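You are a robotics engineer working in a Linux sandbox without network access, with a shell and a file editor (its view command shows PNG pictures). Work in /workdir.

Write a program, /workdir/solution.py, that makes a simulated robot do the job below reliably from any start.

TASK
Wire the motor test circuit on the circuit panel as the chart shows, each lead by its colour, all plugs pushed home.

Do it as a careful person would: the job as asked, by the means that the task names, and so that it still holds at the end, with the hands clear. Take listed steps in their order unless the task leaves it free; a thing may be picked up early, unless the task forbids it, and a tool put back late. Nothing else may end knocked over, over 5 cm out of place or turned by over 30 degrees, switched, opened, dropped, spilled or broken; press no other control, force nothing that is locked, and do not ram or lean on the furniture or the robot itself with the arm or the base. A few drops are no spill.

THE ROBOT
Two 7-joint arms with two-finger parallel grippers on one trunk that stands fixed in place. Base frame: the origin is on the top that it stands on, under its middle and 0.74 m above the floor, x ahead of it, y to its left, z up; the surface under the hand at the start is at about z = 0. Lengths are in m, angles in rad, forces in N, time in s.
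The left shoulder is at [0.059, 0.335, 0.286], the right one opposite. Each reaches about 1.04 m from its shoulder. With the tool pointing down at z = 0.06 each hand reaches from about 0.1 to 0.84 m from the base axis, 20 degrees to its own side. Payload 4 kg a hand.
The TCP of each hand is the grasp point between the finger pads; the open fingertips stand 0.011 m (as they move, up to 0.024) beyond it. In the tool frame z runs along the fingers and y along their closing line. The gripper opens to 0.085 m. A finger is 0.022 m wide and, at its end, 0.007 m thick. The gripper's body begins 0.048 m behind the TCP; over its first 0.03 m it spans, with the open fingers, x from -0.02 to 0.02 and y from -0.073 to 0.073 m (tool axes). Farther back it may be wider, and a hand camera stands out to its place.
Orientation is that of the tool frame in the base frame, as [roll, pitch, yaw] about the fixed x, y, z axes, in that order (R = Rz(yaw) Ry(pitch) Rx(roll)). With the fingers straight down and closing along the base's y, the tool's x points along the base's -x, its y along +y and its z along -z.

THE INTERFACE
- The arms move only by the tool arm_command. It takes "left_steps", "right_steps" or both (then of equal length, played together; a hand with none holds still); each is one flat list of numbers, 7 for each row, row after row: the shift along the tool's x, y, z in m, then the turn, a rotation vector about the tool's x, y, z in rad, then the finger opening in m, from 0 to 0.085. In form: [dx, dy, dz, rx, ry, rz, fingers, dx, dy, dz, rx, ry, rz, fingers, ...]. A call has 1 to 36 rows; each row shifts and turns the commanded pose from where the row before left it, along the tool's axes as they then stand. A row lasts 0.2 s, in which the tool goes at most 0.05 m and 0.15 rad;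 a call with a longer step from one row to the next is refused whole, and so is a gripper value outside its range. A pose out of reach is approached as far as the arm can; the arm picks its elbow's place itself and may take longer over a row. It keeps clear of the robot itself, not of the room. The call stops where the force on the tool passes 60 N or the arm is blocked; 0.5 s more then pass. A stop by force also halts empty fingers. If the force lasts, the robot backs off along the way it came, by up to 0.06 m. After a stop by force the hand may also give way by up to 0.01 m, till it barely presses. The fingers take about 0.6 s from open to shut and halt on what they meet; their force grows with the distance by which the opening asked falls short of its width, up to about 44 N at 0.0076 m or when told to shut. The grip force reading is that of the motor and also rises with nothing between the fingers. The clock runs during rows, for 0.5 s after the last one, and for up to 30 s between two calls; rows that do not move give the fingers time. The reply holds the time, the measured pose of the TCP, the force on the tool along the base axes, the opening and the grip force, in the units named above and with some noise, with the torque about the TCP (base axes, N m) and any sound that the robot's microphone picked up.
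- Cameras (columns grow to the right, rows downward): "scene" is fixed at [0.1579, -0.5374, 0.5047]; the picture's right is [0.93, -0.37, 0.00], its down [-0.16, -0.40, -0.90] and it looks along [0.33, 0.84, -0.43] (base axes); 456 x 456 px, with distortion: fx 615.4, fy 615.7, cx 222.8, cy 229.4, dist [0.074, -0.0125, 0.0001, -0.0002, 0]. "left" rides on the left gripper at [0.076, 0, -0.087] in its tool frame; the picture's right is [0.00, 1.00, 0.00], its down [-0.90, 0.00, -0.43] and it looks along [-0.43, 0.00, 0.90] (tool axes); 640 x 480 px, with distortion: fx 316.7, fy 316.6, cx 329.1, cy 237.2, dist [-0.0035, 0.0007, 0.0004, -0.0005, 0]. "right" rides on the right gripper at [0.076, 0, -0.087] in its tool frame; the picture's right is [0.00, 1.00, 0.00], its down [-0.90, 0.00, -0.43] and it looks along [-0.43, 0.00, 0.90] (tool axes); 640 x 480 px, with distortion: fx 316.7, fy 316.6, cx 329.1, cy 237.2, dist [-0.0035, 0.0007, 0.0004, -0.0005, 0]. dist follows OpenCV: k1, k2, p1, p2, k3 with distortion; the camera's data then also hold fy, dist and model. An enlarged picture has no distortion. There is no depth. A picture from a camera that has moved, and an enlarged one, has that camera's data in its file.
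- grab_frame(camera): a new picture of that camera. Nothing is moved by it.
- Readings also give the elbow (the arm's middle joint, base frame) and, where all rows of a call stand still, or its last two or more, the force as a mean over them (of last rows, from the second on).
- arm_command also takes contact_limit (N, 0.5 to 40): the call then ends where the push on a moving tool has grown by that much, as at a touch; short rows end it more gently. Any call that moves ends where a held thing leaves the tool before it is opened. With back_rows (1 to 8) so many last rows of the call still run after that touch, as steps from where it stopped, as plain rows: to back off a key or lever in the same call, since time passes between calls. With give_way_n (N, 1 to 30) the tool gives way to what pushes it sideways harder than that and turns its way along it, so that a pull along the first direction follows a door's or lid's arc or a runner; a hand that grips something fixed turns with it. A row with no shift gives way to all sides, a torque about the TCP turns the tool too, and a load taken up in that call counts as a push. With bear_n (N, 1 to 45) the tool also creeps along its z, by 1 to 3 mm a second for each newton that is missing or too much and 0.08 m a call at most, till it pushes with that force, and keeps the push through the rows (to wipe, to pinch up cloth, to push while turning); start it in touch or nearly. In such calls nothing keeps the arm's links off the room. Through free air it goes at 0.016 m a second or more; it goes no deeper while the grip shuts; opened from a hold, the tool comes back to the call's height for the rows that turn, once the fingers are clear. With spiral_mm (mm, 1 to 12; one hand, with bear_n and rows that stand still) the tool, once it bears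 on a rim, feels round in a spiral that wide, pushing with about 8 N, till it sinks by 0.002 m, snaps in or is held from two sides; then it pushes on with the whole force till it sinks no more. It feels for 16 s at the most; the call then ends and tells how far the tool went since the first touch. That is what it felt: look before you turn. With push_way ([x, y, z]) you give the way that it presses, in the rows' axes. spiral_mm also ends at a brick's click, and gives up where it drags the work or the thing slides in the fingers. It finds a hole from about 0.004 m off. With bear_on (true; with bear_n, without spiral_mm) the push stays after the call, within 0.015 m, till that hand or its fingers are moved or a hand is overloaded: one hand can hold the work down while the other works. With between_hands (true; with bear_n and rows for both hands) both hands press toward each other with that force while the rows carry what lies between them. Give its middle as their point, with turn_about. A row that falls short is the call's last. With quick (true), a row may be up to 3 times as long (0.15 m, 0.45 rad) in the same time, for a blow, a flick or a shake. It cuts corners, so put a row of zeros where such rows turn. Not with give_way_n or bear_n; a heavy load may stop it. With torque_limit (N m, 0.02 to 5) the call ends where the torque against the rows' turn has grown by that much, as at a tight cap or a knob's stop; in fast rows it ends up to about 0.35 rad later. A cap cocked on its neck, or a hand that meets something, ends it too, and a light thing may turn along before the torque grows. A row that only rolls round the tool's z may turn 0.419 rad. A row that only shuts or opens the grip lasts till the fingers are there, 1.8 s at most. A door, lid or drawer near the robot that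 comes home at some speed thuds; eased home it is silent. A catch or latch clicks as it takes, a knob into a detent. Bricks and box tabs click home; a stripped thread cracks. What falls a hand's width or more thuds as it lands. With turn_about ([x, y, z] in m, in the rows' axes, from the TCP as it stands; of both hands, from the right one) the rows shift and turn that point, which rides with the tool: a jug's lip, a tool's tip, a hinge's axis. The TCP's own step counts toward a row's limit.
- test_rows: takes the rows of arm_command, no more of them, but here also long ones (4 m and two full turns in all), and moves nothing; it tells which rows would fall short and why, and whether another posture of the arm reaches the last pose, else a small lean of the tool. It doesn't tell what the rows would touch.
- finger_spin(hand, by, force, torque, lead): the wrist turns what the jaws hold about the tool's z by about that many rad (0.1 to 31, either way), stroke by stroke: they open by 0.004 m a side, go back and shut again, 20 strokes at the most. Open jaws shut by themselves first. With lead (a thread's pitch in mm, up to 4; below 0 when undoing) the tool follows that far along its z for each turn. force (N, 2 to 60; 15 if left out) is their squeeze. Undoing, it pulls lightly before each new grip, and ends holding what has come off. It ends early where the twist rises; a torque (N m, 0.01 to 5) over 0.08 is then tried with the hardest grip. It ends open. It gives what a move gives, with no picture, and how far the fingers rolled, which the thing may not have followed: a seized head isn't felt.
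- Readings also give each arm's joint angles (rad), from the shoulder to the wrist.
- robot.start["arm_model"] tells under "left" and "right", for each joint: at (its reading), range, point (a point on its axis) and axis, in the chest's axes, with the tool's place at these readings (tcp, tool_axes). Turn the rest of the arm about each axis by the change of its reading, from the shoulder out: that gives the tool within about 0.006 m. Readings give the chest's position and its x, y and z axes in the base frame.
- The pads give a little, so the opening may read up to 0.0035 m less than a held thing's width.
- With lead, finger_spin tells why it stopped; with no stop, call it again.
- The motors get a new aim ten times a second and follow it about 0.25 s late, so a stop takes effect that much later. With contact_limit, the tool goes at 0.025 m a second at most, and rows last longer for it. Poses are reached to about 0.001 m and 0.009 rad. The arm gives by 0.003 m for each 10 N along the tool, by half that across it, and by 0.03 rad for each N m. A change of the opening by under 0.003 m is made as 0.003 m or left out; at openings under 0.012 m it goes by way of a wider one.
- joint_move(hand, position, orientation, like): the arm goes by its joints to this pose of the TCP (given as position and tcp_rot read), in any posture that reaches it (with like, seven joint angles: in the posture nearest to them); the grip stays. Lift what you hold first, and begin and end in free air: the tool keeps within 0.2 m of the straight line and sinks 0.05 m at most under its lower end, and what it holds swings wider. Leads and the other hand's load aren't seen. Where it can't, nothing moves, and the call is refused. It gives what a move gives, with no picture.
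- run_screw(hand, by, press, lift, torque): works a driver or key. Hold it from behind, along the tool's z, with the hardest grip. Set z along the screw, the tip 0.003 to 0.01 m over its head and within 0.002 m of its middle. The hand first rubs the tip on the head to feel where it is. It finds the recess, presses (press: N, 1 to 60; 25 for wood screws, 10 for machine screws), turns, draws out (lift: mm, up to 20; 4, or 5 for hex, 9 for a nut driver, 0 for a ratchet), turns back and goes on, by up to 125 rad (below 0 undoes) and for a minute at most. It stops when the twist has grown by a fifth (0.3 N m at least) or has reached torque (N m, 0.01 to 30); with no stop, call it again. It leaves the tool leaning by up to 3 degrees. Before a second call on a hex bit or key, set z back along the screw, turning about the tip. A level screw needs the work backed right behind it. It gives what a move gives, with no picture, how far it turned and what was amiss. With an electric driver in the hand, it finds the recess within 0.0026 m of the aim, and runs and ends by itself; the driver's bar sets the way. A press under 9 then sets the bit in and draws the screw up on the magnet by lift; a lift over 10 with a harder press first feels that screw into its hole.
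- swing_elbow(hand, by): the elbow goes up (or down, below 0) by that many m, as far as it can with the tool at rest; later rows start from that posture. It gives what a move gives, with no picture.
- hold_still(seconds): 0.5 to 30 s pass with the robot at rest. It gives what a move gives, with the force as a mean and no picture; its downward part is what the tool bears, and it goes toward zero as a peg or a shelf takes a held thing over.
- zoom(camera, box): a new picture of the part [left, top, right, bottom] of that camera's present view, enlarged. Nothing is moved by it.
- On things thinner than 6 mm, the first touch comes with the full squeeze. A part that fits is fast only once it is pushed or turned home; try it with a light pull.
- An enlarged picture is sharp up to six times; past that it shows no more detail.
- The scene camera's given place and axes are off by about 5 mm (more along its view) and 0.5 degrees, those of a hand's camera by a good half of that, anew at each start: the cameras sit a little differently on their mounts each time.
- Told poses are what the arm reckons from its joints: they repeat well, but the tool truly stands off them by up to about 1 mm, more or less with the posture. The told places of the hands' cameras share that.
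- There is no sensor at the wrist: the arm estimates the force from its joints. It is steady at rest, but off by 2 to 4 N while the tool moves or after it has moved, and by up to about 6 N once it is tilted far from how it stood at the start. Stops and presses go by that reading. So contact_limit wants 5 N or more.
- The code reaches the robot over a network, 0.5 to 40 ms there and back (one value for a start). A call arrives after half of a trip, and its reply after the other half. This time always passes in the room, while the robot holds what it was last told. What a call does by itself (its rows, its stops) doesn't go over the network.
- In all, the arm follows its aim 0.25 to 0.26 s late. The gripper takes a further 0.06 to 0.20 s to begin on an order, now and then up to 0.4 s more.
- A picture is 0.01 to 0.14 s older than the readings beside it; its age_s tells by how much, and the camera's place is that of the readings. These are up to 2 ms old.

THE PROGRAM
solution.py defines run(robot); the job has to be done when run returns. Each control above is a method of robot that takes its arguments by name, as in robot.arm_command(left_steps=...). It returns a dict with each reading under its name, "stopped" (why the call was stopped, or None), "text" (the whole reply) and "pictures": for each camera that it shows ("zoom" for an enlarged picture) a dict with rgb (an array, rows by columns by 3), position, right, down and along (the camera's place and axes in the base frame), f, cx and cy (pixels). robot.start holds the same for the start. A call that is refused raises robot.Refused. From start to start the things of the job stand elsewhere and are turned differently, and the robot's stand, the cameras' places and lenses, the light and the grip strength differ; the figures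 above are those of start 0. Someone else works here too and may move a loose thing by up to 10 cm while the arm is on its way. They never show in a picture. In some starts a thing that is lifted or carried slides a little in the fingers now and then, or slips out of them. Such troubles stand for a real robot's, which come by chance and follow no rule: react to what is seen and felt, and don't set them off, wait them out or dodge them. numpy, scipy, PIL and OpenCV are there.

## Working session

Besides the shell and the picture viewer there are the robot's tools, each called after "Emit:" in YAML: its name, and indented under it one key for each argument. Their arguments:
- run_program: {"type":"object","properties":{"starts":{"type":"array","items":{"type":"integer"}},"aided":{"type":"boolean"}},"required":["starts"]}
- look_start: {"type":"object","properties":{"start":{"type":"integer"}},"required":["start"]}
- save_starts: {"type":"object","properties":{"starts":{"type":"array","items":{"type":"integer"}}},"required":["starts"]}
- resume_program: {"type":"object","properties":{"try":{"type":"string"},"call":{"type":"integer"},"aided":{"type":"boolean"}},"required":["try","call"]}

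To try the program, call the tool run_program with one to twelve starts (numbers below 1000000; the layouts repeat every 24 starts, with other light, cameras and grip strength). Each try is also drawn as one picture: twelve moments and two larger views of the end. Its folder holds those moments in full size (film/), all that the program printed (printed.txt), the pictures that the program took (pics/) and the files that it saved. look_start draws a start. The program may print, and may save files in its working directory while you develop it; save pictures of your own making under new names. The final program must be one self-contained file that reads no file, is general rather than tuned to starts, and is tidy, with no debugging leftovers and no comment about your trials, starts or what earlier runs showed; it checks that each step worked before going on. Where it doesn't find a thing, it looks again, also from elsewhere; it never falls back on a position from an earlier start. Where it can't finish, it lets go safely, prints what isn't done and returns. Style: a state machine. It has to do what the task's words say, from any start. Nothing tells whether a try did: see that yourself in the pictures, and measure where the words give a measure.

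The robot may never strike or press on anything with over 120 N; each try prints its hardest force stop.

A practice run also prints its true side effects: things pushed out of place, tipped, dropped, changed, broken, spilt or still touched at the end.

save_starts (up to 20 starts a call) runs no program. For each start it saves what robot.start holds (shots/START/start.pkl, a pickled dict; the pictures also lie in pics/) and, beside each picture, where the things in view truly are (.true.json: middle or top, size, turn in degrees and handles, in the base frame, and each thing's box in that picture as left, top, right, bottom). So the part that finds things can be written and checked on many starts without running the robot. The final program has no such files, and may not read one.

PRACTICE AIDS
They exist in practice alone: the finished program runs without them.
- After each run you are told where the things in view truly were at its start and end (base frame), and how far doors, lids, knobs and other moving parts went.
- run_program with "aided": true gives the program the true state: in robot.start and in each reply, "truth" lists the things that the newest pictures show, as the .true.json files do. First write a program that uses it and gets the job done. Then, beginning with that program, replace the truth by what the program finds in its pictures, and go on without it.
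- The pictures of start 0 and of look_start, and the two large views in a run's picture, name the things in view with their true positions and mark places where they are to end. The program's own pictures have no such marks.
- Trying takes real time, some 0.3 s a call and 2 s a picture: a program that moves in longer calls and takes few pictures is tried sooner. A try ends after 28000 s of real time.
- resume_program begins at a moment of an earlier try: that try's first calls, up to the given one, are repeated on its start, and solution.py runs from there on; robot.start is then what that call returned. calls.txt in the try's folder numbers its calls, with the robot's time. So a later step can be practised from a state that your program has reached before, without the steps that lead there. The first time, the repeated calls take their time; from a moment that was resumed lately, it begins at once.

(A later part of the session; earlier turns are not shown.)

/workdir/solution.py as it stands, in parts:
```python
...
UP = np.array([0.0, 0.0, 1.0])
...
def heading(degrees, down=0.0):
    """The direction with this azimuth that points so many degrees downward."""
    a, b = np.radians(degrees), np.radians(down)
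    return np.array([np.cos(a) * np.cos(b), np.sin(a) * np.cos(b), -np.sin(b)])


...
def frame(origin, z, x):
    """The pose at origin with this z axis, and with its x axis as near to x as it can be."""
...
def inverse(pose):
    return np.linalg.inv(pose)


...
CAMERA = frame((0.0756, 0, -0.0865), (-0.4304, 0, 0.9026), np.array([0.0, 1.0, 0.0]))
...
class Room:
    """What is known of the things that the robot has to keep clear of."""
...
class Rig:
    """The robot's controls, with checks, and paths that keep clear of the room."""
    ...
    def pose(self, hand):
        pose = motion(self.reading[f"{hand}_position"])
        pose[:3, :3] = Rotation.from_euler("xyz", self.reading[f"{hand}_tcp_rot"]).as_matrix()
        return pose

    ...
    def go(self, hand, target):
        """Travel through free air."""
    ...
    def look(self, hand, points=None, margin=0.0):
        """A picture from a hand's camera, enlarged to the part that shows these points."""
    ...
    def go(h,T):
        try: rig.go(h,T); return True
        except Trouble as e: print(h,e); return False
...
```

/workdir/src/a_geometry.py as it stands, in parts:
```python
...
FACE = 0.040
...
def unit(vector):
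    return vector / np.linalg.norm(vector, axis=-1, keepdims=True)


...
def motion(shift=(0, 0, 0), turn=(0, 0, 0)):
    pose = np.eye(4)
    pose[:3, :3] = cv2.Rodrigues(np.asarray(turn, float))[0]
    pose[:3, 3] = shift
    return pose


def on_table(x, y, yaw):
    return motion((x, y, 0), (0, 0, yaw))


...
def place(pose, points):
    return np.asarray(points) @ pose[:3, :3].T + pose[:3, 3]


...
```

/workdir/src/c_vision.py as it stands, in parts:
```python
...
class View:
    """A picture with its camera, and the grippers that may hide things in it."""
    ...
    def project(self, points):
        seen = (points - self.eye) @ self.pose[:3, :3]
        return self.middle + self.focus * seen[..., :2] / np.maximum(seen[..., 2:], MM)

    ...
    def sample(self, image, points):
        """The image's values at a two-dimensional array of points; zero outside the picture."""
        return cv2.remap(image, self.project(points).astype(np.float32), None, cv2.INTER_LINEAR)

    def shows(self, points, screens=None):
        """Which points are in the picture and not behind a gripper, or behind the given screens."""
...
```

```bash
cd /workdir && python -c "
import cv2;i=cv2.imread('tmp/scene.png');cv2.imwrite('tmp/a.png',cv2.resize(i,None,fx=0.7,fy=0.7,interpolation=cv2.INTER_AREA))"
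cat > exp8.py <<'E'
def run(robot):
    import pickle
    room=Room(); rig=Rig(robot,room); out={}
    def snap(name,hand,pts=None,m=0):
        v=rig.look(hand,pts,m); out[name]=dict(rgb=v.rgb.astype(np.uint8),position=v.told[:3,3],right=v.told[:3,0],along=v.told[:3,2],f=v.focus,cx=v.middle[0],cy=v.middle[1],screens=v.screens)
    def aimed(eye, along, top):
        return frame(eye, along, np.cross(along, top)) @ inverse(CAMERA)
    y=rig.pose('left')[1,3]
    rig.go('right',frame((0.3,-0.25,0.25),-UP,heading(180)))
    rig.go('left',frame((0.3,y-0.1,0.25),-UP,heading(180)))
    for i,(p,z,x) in enumerate((((0.33,y-0.3,0.25),heading(-70,10),-UP),((0.33,y-0.3,0.3),heading(-70,-5),heading(200)),((0.33,y-0.2,0.3),heading(-80,-20),UP),((0.33,y-0.2,0.3),heading(-60,-30),heading(200)))):
        try:
            rig.go('left',frame(p,z,x)); snap(i,'left'); print(i,'ok')
        except Trouble as e: print(i,e)
    pickle.dump(out,open('views.pkl','wb'))
E
cat src/a_*.py src/b_*.py src/c_*.py src/d_*.py exp8.py > solution.py; for s in 0 9 21; do tail -3 runs/010_start$s/calls.txt; done; python - <<'E'
import pickle
for i in range(24):
    s=pickle.load(open(f'/workdir/shots/{i}/start.pkl','rb')); print(i,s['left_elbow'],s['left_position'],s['right_elbow'],s['right_position'])
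E
```

```text
1 1.4 s arm_command
2 1.4 s zoom
3 2.8 s arm_command
1 1.7 s arm_command
2 1.8 s zoom
3 2.9 s arm_command
1 1.8 s arm_command
2 1.8 s zoom
3 3.3 s arm_command
0 [0.1089, 0.3458, 0.7041] [0.3596, 0.5337, 0.3621] [0.2371, -0.141, 0.617] [0.4516, 0.0855, 0.2646]
1 [0.2551, 0.3289, 0.6589] [0.4994, 0.5191, 0.2927] [0.1779, -0.2029, 0.6688] [0.3752, 0.0292, 0.2795]
2 [0.1751, 0.2871, 0.6882] [0.4312, 0.456, 0.3081] [0.1782, -0.2139, 0.673] [0.3764, 0.0097, 0.2645]
3 [0.1019, 0.344, 0.7041] [0.3623, 0.5119, 0.3432] [0.1701, -0.2049, 0.6721] [0.3753, 0.0251, 0.3014]
4 [0.0071, 0.0851, 0.624] [0.2544, 0.2766, 0.2926] [0.2461, -0.265, 0.6571] [0.4557, -0.0605, 0.2321]
5 [-0.0269, 0.36, 0.6961] [0.2703, 0.2614, 0.361] [0.1299, -0.22, 0.686] [0.3743, -0.037, 0.3007]
6 [0.1321, 0.3542, 0.7] [0.3705, 0.548, 0.3263] [0.1781, -0.204, 0.6701] [0.3752, 0.0292, 0.2858]
7 [0.187, 0.3269, 0.6873] [0.4476, 0.4962, 0.327] [0.194, -0.1651, 0.649] [0.3691, 0.0729, 0.2319]
8 [0.245, 0.3971, 0.6579] [0.4649, 0.6077, 0.2678] [0.1819, -0.204, 0.6681] [0.3754, 0.0281, 0.2715]
9 [0.193, 0.407, 0.677] [0.4122, 0.6291, 0.3304] [0.177, -0.2009, 0.6693] [0.3741, 0.0366, 0.2985]
10 [-0.0239, 0.3608, 0.6969] [0.2556, 0.2761, 0.2702] [0.1642, -0.2279, 0.6808] [0.3761, -0.0058, 0.3027]
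11 [0.1021, 0.325, 0.7049] [0.4009, 0.3664, 0.308] [0.1549, -0.2171, 0.6801] [0.3761, 0.0038, 0.337]
12 [0.1641, 0.319, 0.6941] [0.4091, 0.5142, 0.3523] [0.188, -0.207, 0.6671] [0.3759, 0.0118, 0.232]
13 [0.1189, 0.3381, 0.702] [0.3863, 0.494, 0.3372] [0.1788, -0.2139, 0.6731] [0.3757, 0.0121, 0.2696]
14 [0.2041, 0.3599, 0.6799] [0.4351, 0.5726, 0.3465] [0.176, -0.204, 0.6699] [0.3745, 0.0327, 0.3023]
15 [0.261, 0.331, 0.6559] [0.4958, 0.5373, 0.3201] [0.1951, -0.182, 0.6557] [0.3728, 0.0516, 0.2323]
16 [0.1292, 0.3242, 0.7011] [0.3978, 0.4692, 0.3193] [0.191, -0.1841, 0.658] [0.3714, 0.0588, 0.2609]
17 [0.2771, 0.337, 0.6469] [0.5173, 0.5339, 0.2898] [0.2349, -0.1368, 0.6158] [0.4508, 0.0903, 0.2893]
18 [0.183, 0.274, 0.6849] [0.4265, 0.4594, 0.3032] [0.1782, -0.215, 0.673] [0.3764, 0.0047, 0.2574]
19 [0.161, 0.308, 0.6941] [0.4346, 0.4522, 0.324] [0.187, -0.1949, 0.6639] [0.3755, 0.0248, 0.2322]
20 [0.0911, 0.3441, 0.7049] [0.3481, 0.5216, 0.362] [0.1862, -0.1799, 0.6579] [0.3709, 0.0634, 0.2719]
21 [0.1992, 0.3699, 0.681] [0.4342, 0.5676, 0.3058] [0.1931, -0.187, 0.658] [0.374, 0.0428, 0.2318]
22 [0.2239, 0.4009, 0.6672] [0.4451, 0.6066, 0.2691] [0.186, -0.214, 0.6702] [0.377, -0.0, 0.2317]
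23 [0.0391, 0.1911, 0.683] [0.3198, 0.3301, 0.3507] [0.1211, -0.207, 0.6831] [0.3748, -0.0219, 0.3569]
```

View /workdir/tmp/a.png

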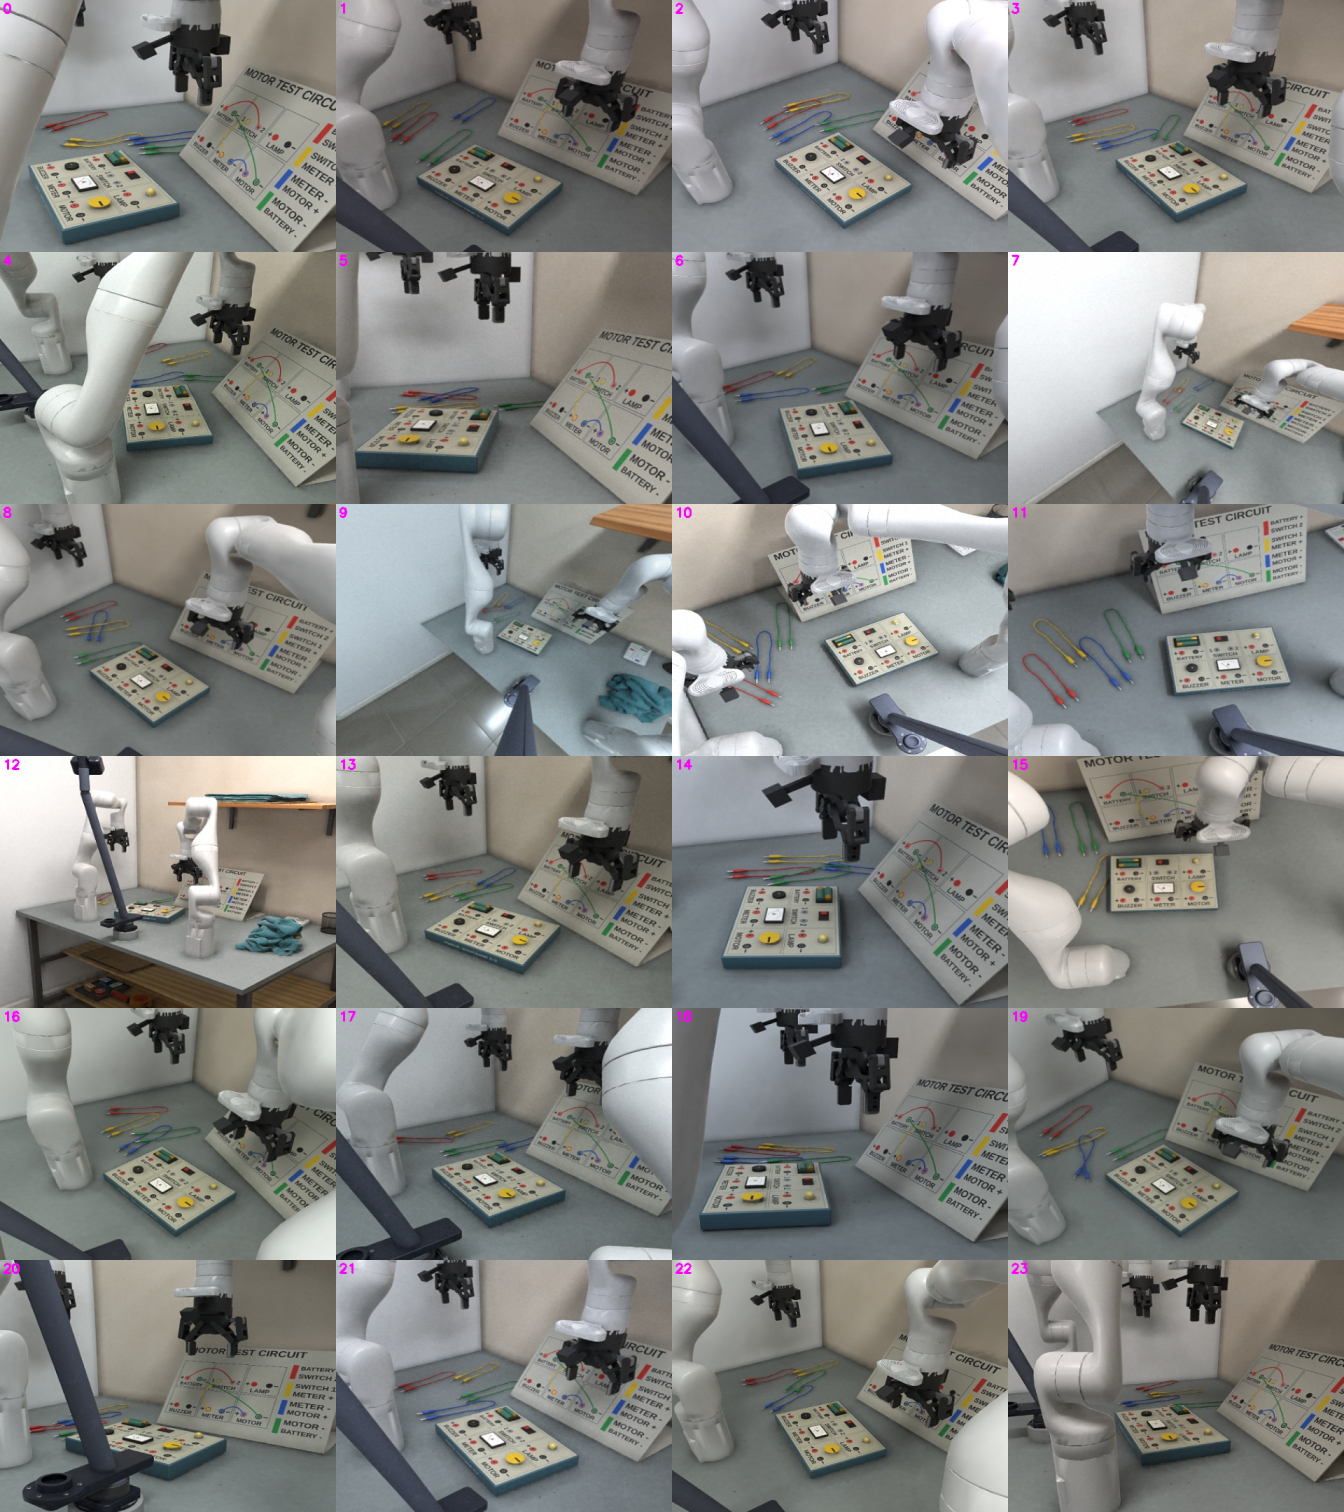

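```bash
cd /workdir && python -c "
import cv2,numpy as np
cv2.imwrite('tmp/a.png',np.hstack([cv2.resize(cv2.imread(f'shots/{i}/pics/000_scene.png'),None,fx=1.4,fy=1.4) for i in (7,9,12)]))
for i in (7,9,12): print(cv2.imread(f'shots/{i}/pics/000_scene.png').shape,open(f'shots/{i}/pics/000_scene.json').read())"
```

```text
(456, 456, 3) {"position": [-0.1013, 0.0593, 0.8255], "right": [0.7103, -0.7039, 0.0], "down": [-0.5024, -0.507, -0.7004], "along": [0.493, 0.4975, -0.7138], "f": 207.9, "cx": 222.8, "cy": 229.4, "fy": 207.9, "dist": [0.074, -0.0125, 0.0001, -0.0002, 0], "model": "radial", "age_s": 0.04}
(456, 456, 3) {"position": [-0.1116, 0.0493, 0.8069], "right": [0.713, -0.7012, 0.0], "down": [-0.6041, -0.6143, -0.5077], "along": [0.356, 0.362, -0.8615], "f": 201.2, "cx": 222.8, "cy": 229.4, "fy": 201.3, "dist": [0.074, -0.0125, 0.0001, -0.0002, 0], "model": "radial", "age_s": 0.105}
(456, 456, 3) {"position": [-1.1007, -1.2633, 0.7353], "right": [0.6908, -0.7231, 0.0], "down": [-0.1864, -0.1781, -0.9662], "along": [0.6986, 0.6674, -0.2578], "f": 615.4, "cx": 222.8, "cy": 229.4, "fy": 615.7, "dist": [0.074, -0.0125, 0.0001, -0.0002, 0], "model": "radial", "age_s": 0.023}
```

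View /workdir/tmp/a.png

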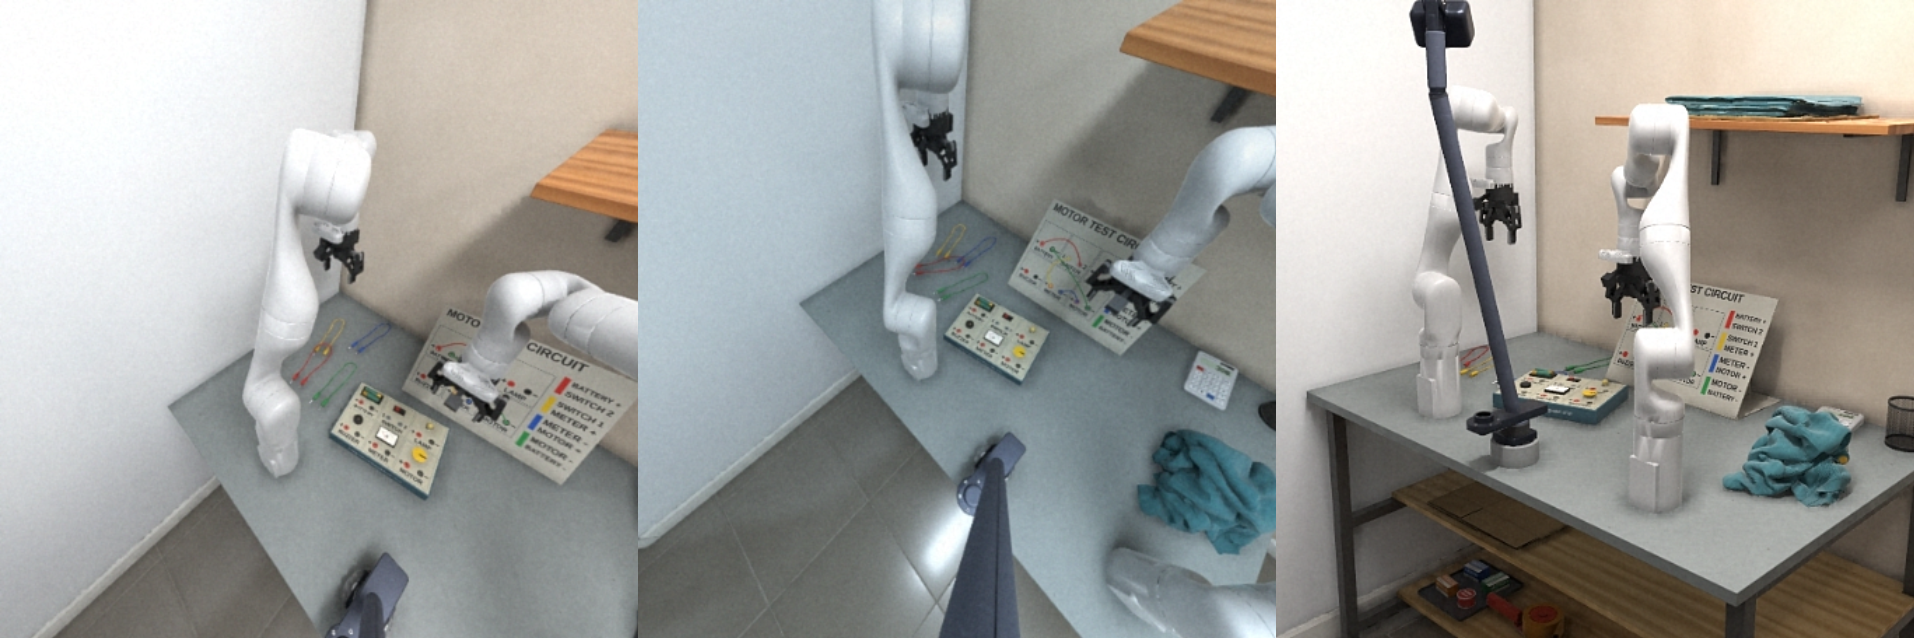

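Emit:
run_program:
  starts: [0]
  aided: true

```text
start 0: the program ran to its end; ended at 15 s after 4 calls; force stops 0; side effects: none; picture: runs/011_start0/film.png
truly, at the start (base frame, m): red patch lead middle [0.373, 0.61, 0.002]; red plug middle [0.269, 0.573, 0.006], turned -62.0 degrees; red plug middle [0.285, 0.543, 0.006], turned -62.0 degrees; yellow patch lead middle [0.402, 0.413, 0.002]; yellow plug middle [0.31, 0.442, 0.006], turned -122.0 degrees; yellow plug middle [0.291, 0.414, 0.006], turned -122.0 degrees; blue patch lead middle [0.555, 0.382, 0.002]; blue plug middle [0.446, 0.398, 0.006], turned -90.0 degrees; blue plug middle [0.446, 0.364, 0.006], turned -90.0 degrees; green patch lead middle [0.561, 0.294, 0.002]; green plug middle [0.458, 0.329, 0.006], turned -103.0 degrees; green plug middle [0.45, 0.296, 0.006], turned -103.0 degrees; wiring chart middle [0.597, 0.049, 0.133], turned -92.0 degrees; circuit panel middle [0.293, 0.138, 0.028], turned -86.0 degrees
truly, at the end (base frame, m): red patch lead middle [0.373, 0.61, 0.002]; red plug middle [0.269, 0.573, 0.006], turned -62.0 degrees; red plug middle [0.285, 0.543, 0.006], turned -62.0 degrees; yellow patch lead middle [0.402, 0.413, 0.002]; yellow plug middle [0.31, 0.442, 0.006], turned -122.0 degrees; yellow plug middle [0.291, 0.414, 0.006], turned -122.0 degrees; blue patch lead middle [0.555, 0.382, 0.002]; blue plug middle [0.446, 0.398, 0.006], turned -90.0 degrees; blue plug middle [0.446, 0.364, 0.006], turned -90.0 degrees; green patch lead middle [0.561, 0.294, 0.002]; green plug middle [0.458, 0.329, 0.006], turned -103.0 degrees; green plug middle [0.45, 0.296, 0.006], turned -103.0 degrees; teal t-shirt middle [0.332, -0.457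, 0.044], its own corners (two of the hem, then the upper outer ends) [[0.324, -0.363, 0.004], [0.352, -0.468, 0.002], [0.204, -0.376, 0.012], [0.392, -0.388, 0.001]], the middle of its top edge [0.3, -0.568, 0.004], 12% lying open; circuit panel middle [0.293, 0.138, 0.028], turned -86.0 degrees; calculator middle [0.62, -0.38, 0.01], turned -82.0 degrees; wiring chart middle [0.597, 0.049, 0.133], turned -92.0 degrees
0 the left hand has no free way
1 the left hand has no free way
2 the left hand did not arrive (stopped in row 3 (left hand): the arm was blocked (upper arm on something outside); the commanded pose is now the measured one)
3 the left hand has no free way
```

```bash
cd /workdir && cat runs/011_start0/calls.txt; cat runs/010_start11/calls.txt | tr '\n' ';'; python - <<'E'
import numpy as np,cv2,json
def ray(i,px):
    c=json.load(open(f'/workdir/shots/{i}/pics/000_scene.json'))
    K=np.array([[c['f'],0,c['cx']],[0,c['f'],c['cy']],[0,0,1]])
    u=cv2.undistortPoints(np.array([[px]],float),K,np.array(c['dist'],float))[0,0]
    d=u[0]*np.array(c['right'])+u[1]*np.array(c['down'])+c['along']; return np.array(c['position']),d
def atz(i,px,z):
    p,d=ray(i,px); return (p+d*(z-p[2])/d[2]).round(3)
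for z in(0.62,0.64,0.66,0.68,0.7):
    print(z,'corner',atz(7,(530/1.4,195/1.4),z),atz(9,((1120-638)/1.4,52/1.4),z),atz(12,((1595-1276)/1.4,124/1.4),z))
print('desk corner',atz(7,(340/1.4,293/1.4),0),atz(9,((962-638)/1.4,200/1.4),0),atz(12,((1535-1276)/1.4,331/1.4),0))
E
```

```text
1 3.0 s arm_command
2 4.9 s arm_command
3 12.9 s arm_command
4 14.8 s arm_command
1 1.7 s arm_command;2 1.7 s zoom;3 3.3 s arm_command;4 3.3 s zoom;5 5.2 s arm_command;6 5.2 s zoom;7 7.5 s arm_command;8 7.5 s zoom;9 11.1 s arm_command;10 11.1 s zoom;11 14.6 s arm_command;12 14.6 s zoom;13 16.9 s arm_command;14 20.4 s arm_command;15 20.4 s zoom;16 23.9 s arm_command;17 23.9 s zoom;18 27.5 s arm_command;19 27.5 s zoom;20 29.8 s arm_command;21 29.8 s zoom;22 29.8 s zoom;0.62 corner [0.487 0.158 0.62 ] [0.486 0.286 0.62 ] [1.194 0.894 0.62 ]
0.64 corner [0.43  0.148 0.64 ] [0.422 0.261 0.64 ] [0.796 0.52  0.64 ]
0.66 corner [0.372 0.139 0.66 ] [0.358 0.235 0.66 ] [0.398 0.146 0.66 ]
0.68 corner [0.315 0.129 0.68 ] [0.294 0.21  0.68 ] [-0.    -0.229  0.68 ]
0.7 corner [0.258 0.119 0.7  ] [0.23  0.185 0.7  ] [-0.398 -0.603  0.7  ]
desk corner [ 0.678  0.671 -0.   ] [0.691 0.79  0.   ] [0.688 0.678 0.   ]
```

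View /workdir/runs/011_start0/film.png

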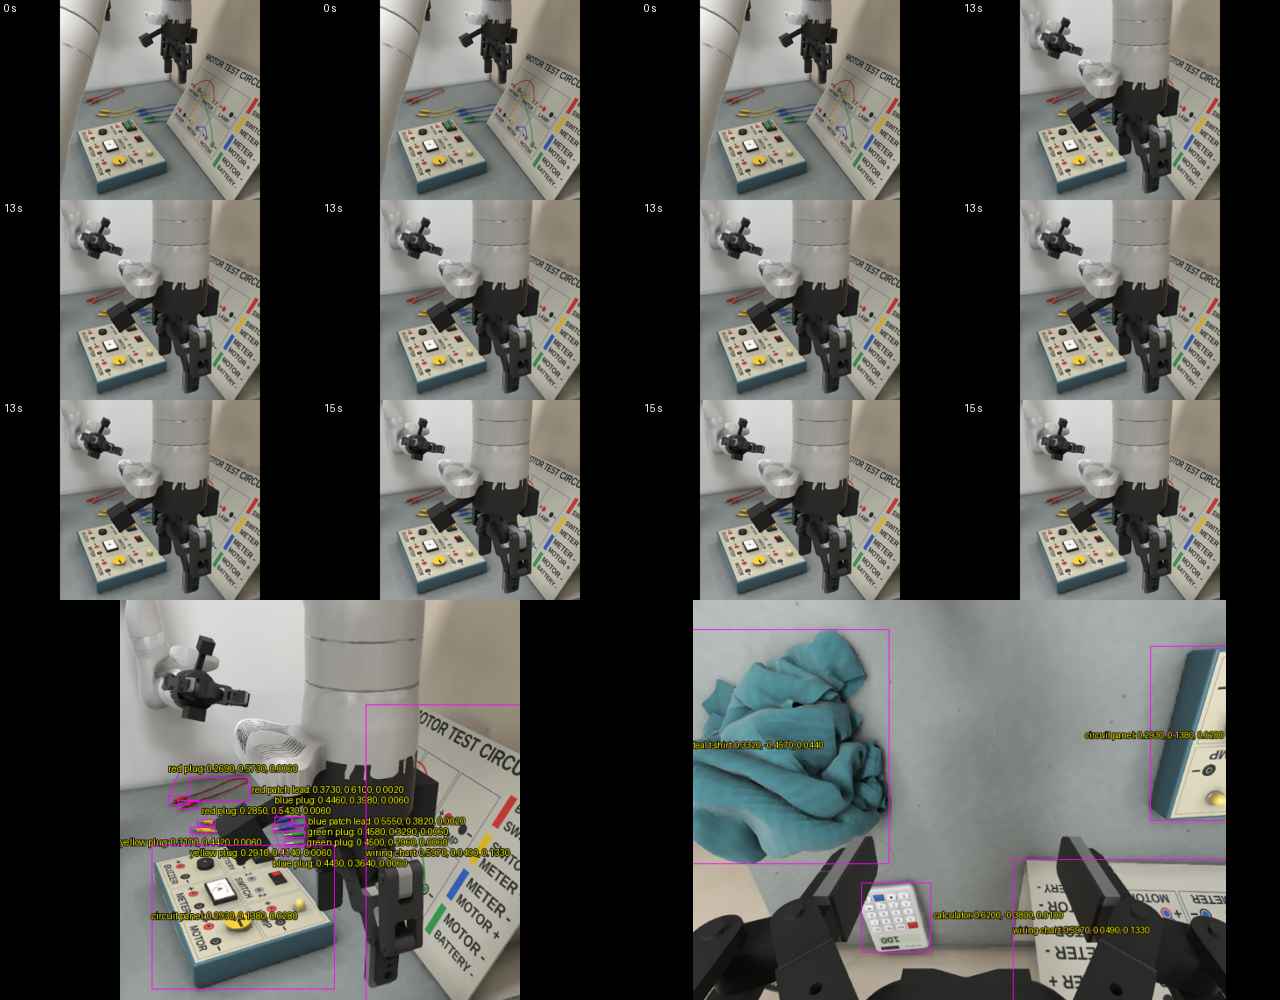

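```bash
cd /workdir && cat > tmp/views.py <<'E'
import pickle,sys,cv2,numpy as np
ims=[]
for r in sys.argv[1:]:
    out=pickle.load(open(f'runs/{r}/views.pkl','rb'))[0]
    for k,v in out.items():
        im=cv2.resize(v['rgb'][:,:,::-1],(384,288),interpolation=cv2.INTER_AREA); cv2.putText(im,k,(4,18),0,0.6,(255,0,255),2); ims.append(im)
while len(ims)%5: ims.append(ims[0]*0)
cv2.imwrite('tmp/a.png',np.vstack([np.hstack(ims[i:i+5]) for i in range(0,len(ims),5)]))
E
python tmp/views.py 010_start19 010_start5
```

```text
(no output)
```

View /workdir/tmp/a.png

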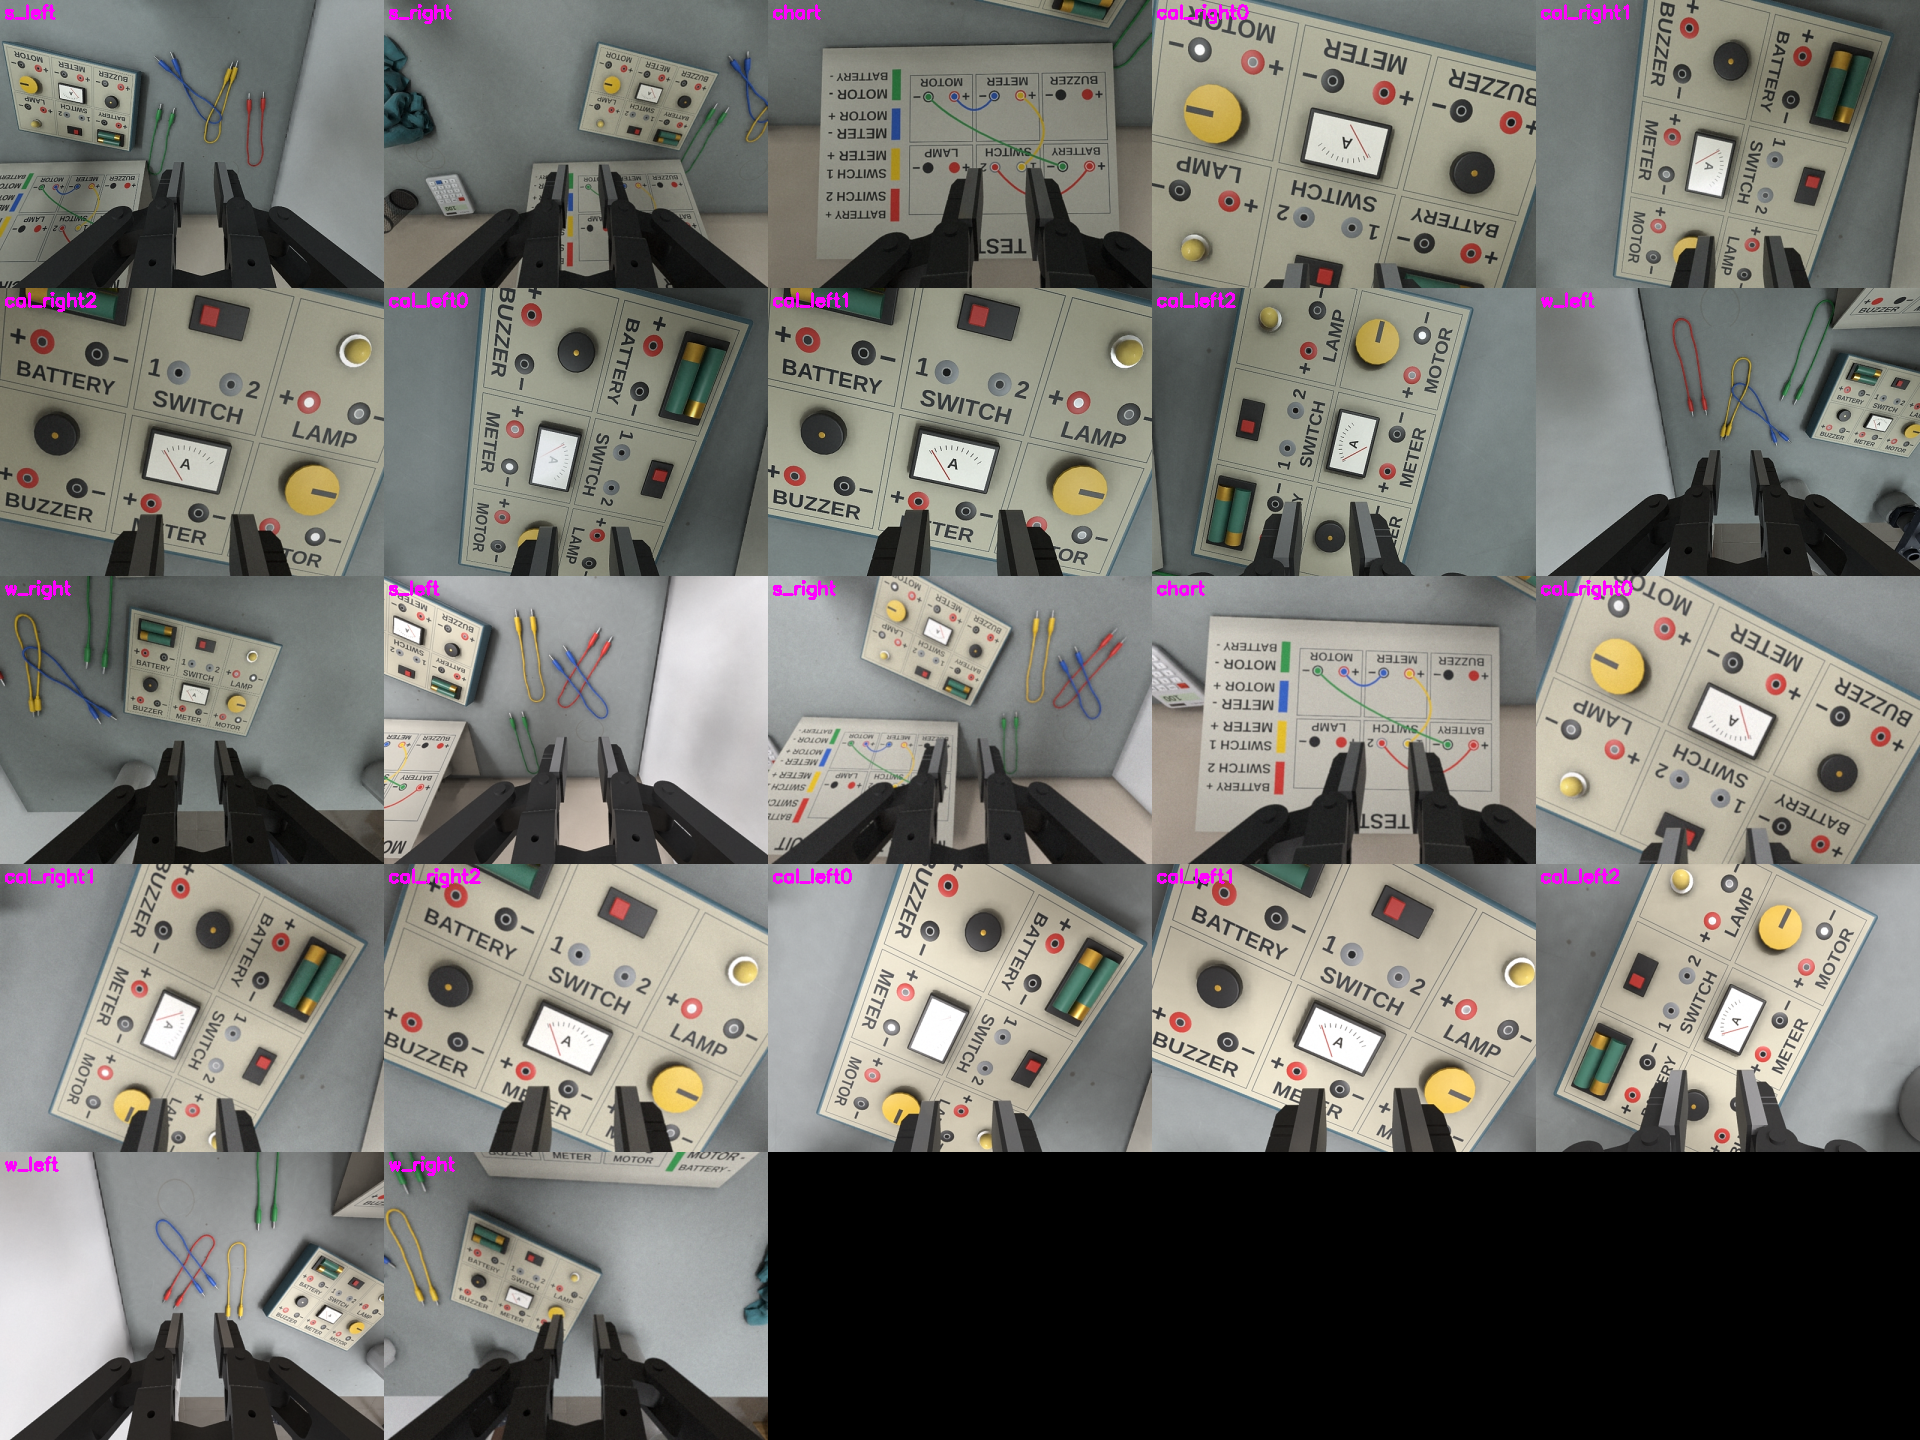

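```bash
cd /workdir && cat > tmp/rect.py <<'E'
import pickle,sys
sys.path.insert(0,'.')
exec(''.join(open(f'src/{n}.py').read() for n in('a_geometry','b_arm','c_vision')))
out,tr=pickle.load(open('runs/010_start19/views.pkl','rb')); T={t['name']:t for t in tr}
V=lambda k:View(out[k],np.eye(4),out[k]['screens'])
chart=on_table(*T['wiring chart']['centre'][:2],np.radians(T['wiring chart']['yaw'])); panel=on_table(*T['circuit panel']['centre'][:2],np.radians(T['circuit panel']['yaw']))
w=unit(np.array([0,0.0965,0.265]))
uu,ww=np.meshgrid(np.arange(-0.225,0.225,0.0005),np.arange(0.30,-0.02,-0.0005))
X=place(chart,np.array([0,-0.0965,0])+uu[...,None]*[1,0,0]+ww[...,None]*w); v=V('chart'); a=v.sample(v.rgb,X); a[~v.shows(X)]*=0.5
uu,ww=np.meshgrid(np.arange(-0.15,0.15,0.0003),np.arange(0.11,-0.11,-0.0003))
X=place(panel,np.stack([uu,ww,uu*0+FACE],-1)); v=V('cal_right1'); b=v.sample(v.rgb,X); b[~v.shows(X)]*=0.5
im=np.zeros((740,1910,3)); im[:a.shape[0],:a.shape[1]]=a*1.4; im[:b.shape[0],905:905+b.shape[1]]=b*1.3
cv2.imwrite('tmp/a.png',im[:,:,::-1])
E
python tmp/rect.py
```

```text
[ WARN:0@2.924] global loadsave.cpp:1063 imwrite_ Unsupported depth image for selected encoder is fallbacked to CV_8U.
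```

View /workdir/tmp/a.png

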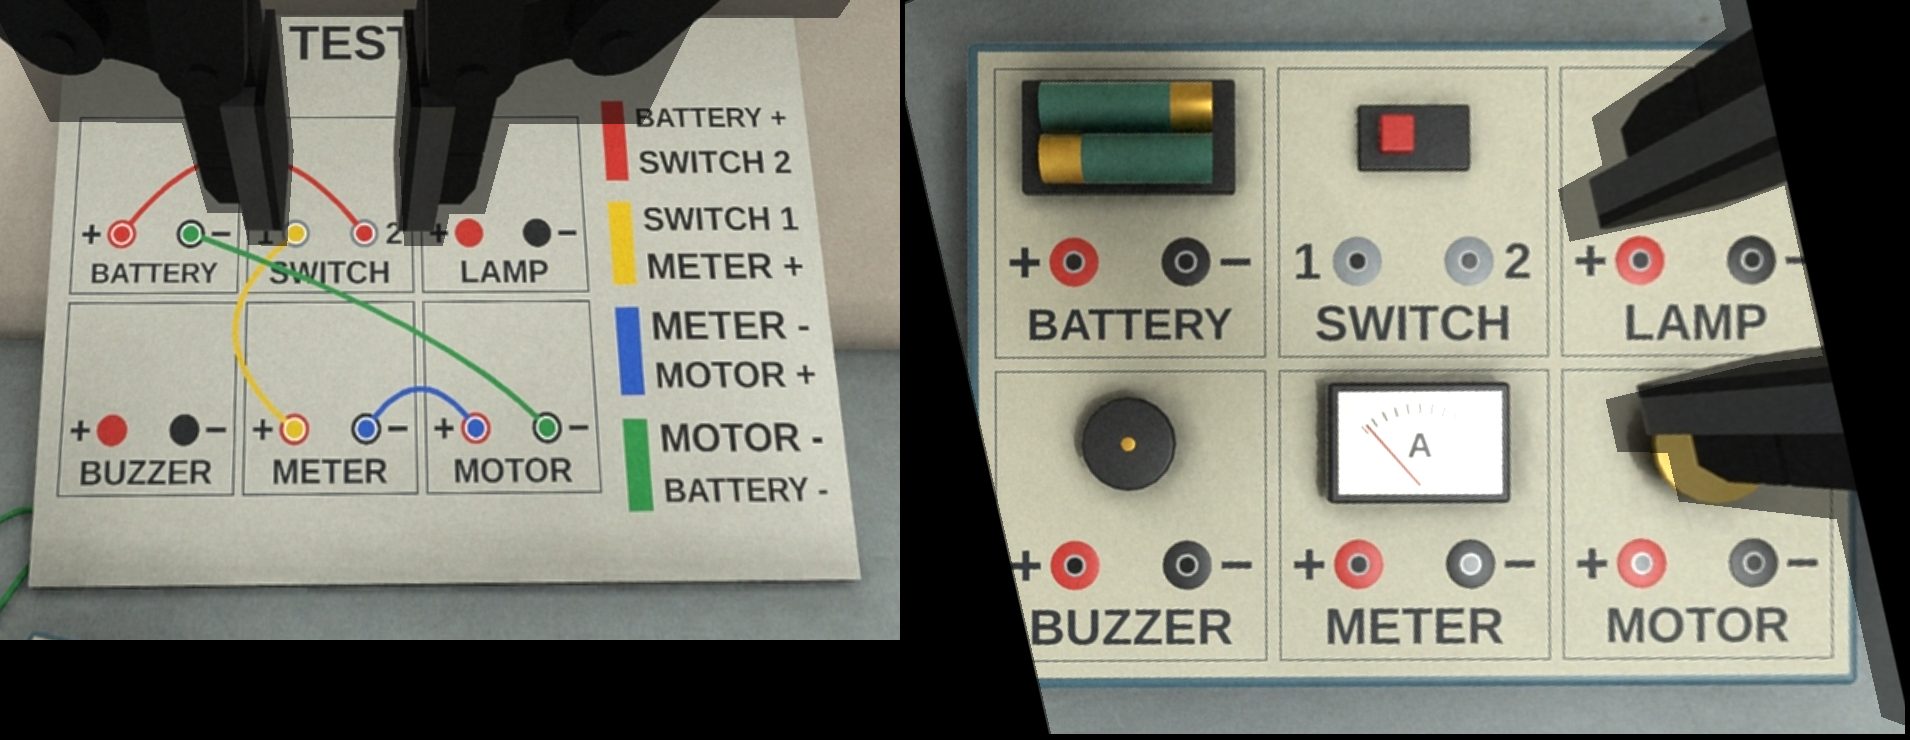

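```bash
cd /workdir && cat >> tmp/rect.py <<'E'
v=V('chart')
def pix(px):
    px=np.array(px,float); return v.project(place(chart,np.array([0,-0.0965,0])+(-0.225+px[:,:1]*0.0005)*[1,0,0]+(0.30-px[:,1:]*0.0005)*w))
corners=pix([(30,586),(861,578)]); edges=pix([(58,122),(795,17)])
dots=pix([(122,234),(191,234),(295,233),(364,233),(469,233),(537,233),(112,431),(184,430),(294,429),(366,428),(475,428),(546,427)])
bars=pix([(601,101),(623,101),(628,180),(605,181),(608,202),(630,202),(636,283),(613,284),(615,308),(638,307),(645,394),(620,395),(622,419),(647,419),(653,510),(629,511)])
boxes=pix([(80,118),(578,117),(601,491),(58,495),(69,293),(590,292)])
def onface(px,x):
    F=chart@on_table(*x[:3])@motion((0,-0.0965,0),(x[3],0,0)); r=v.ray(px)@F[:3,:3]; e=place(inverse(F),v.eye); return (e-r*e[2]/r[:,2:])[:,:2]
def res(x):
    c=onface(corners,x); e=onface(edges,x); d=onface(dots,x)
    return np.r_[c[:,0]-[-.21,.21],c[:,1],e[:,0]-[-.21,.21],d[:6,0]-d[6:,0]]*1000
s=least_squares(res,[0,0,0,1.1]); print(s.x,np.degrees(s.x[3]),s.fun.round(1))
for a in(dots,bars,boxes): print((onface(a,s.x)*1000).round(1).tolist())
E
python tmp/rect.py 2>/dev/null; python -c "
import cv2,numpy as np
cv2.imwrite('tmp/a.png',np.hstack([cv2.resize(cv2.imread(f'shots/{i}/pics/000_{c}.png'),(900,700)) for i,c in ((1,'left'),(12,'scene'))]))"
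```

```text
[-0.00158803  0.00781916  0.00927372  1.07031138] 61.32432465009697 [-1.8  3.2  1.4  1.8 -1.1 -0.3  0.9  0.8 -0.  -0.1  0.1 -0. ]
[[-172.7, 178.8], [-135.1, 178.6], [-78.2, 178.9], [-40.4, 178.7], [17.2, 178.5], [54.6, 178.3], [-173.6, 76.2], [-135.9, 76.5], [-78.2, 76.6], [-40.3, 76.9], [17.1, 76.5], [54.7, 76.8]]
[[94.3, 252.3], [106.8, 252.2], [106.7, 207.4], [93.8, 206.9], [94.8, 195.2], [107.0, 195.2], [107.4, 151.1], [94.8, 150.6], [95.1, 137.9], [107.6, 138.4], [108.2, 93.1], [94.9, 92.7], [95.1, 80.5], [108.4, 80.5], [108.4, 35.3], [95.8, 34.9]]
[[-198.9, 243.3], [80.8, 243.1], [81.9, 44.8], [-200.1, 44.8], [-199.9, 147.3], [82.0, 146.4]]
```

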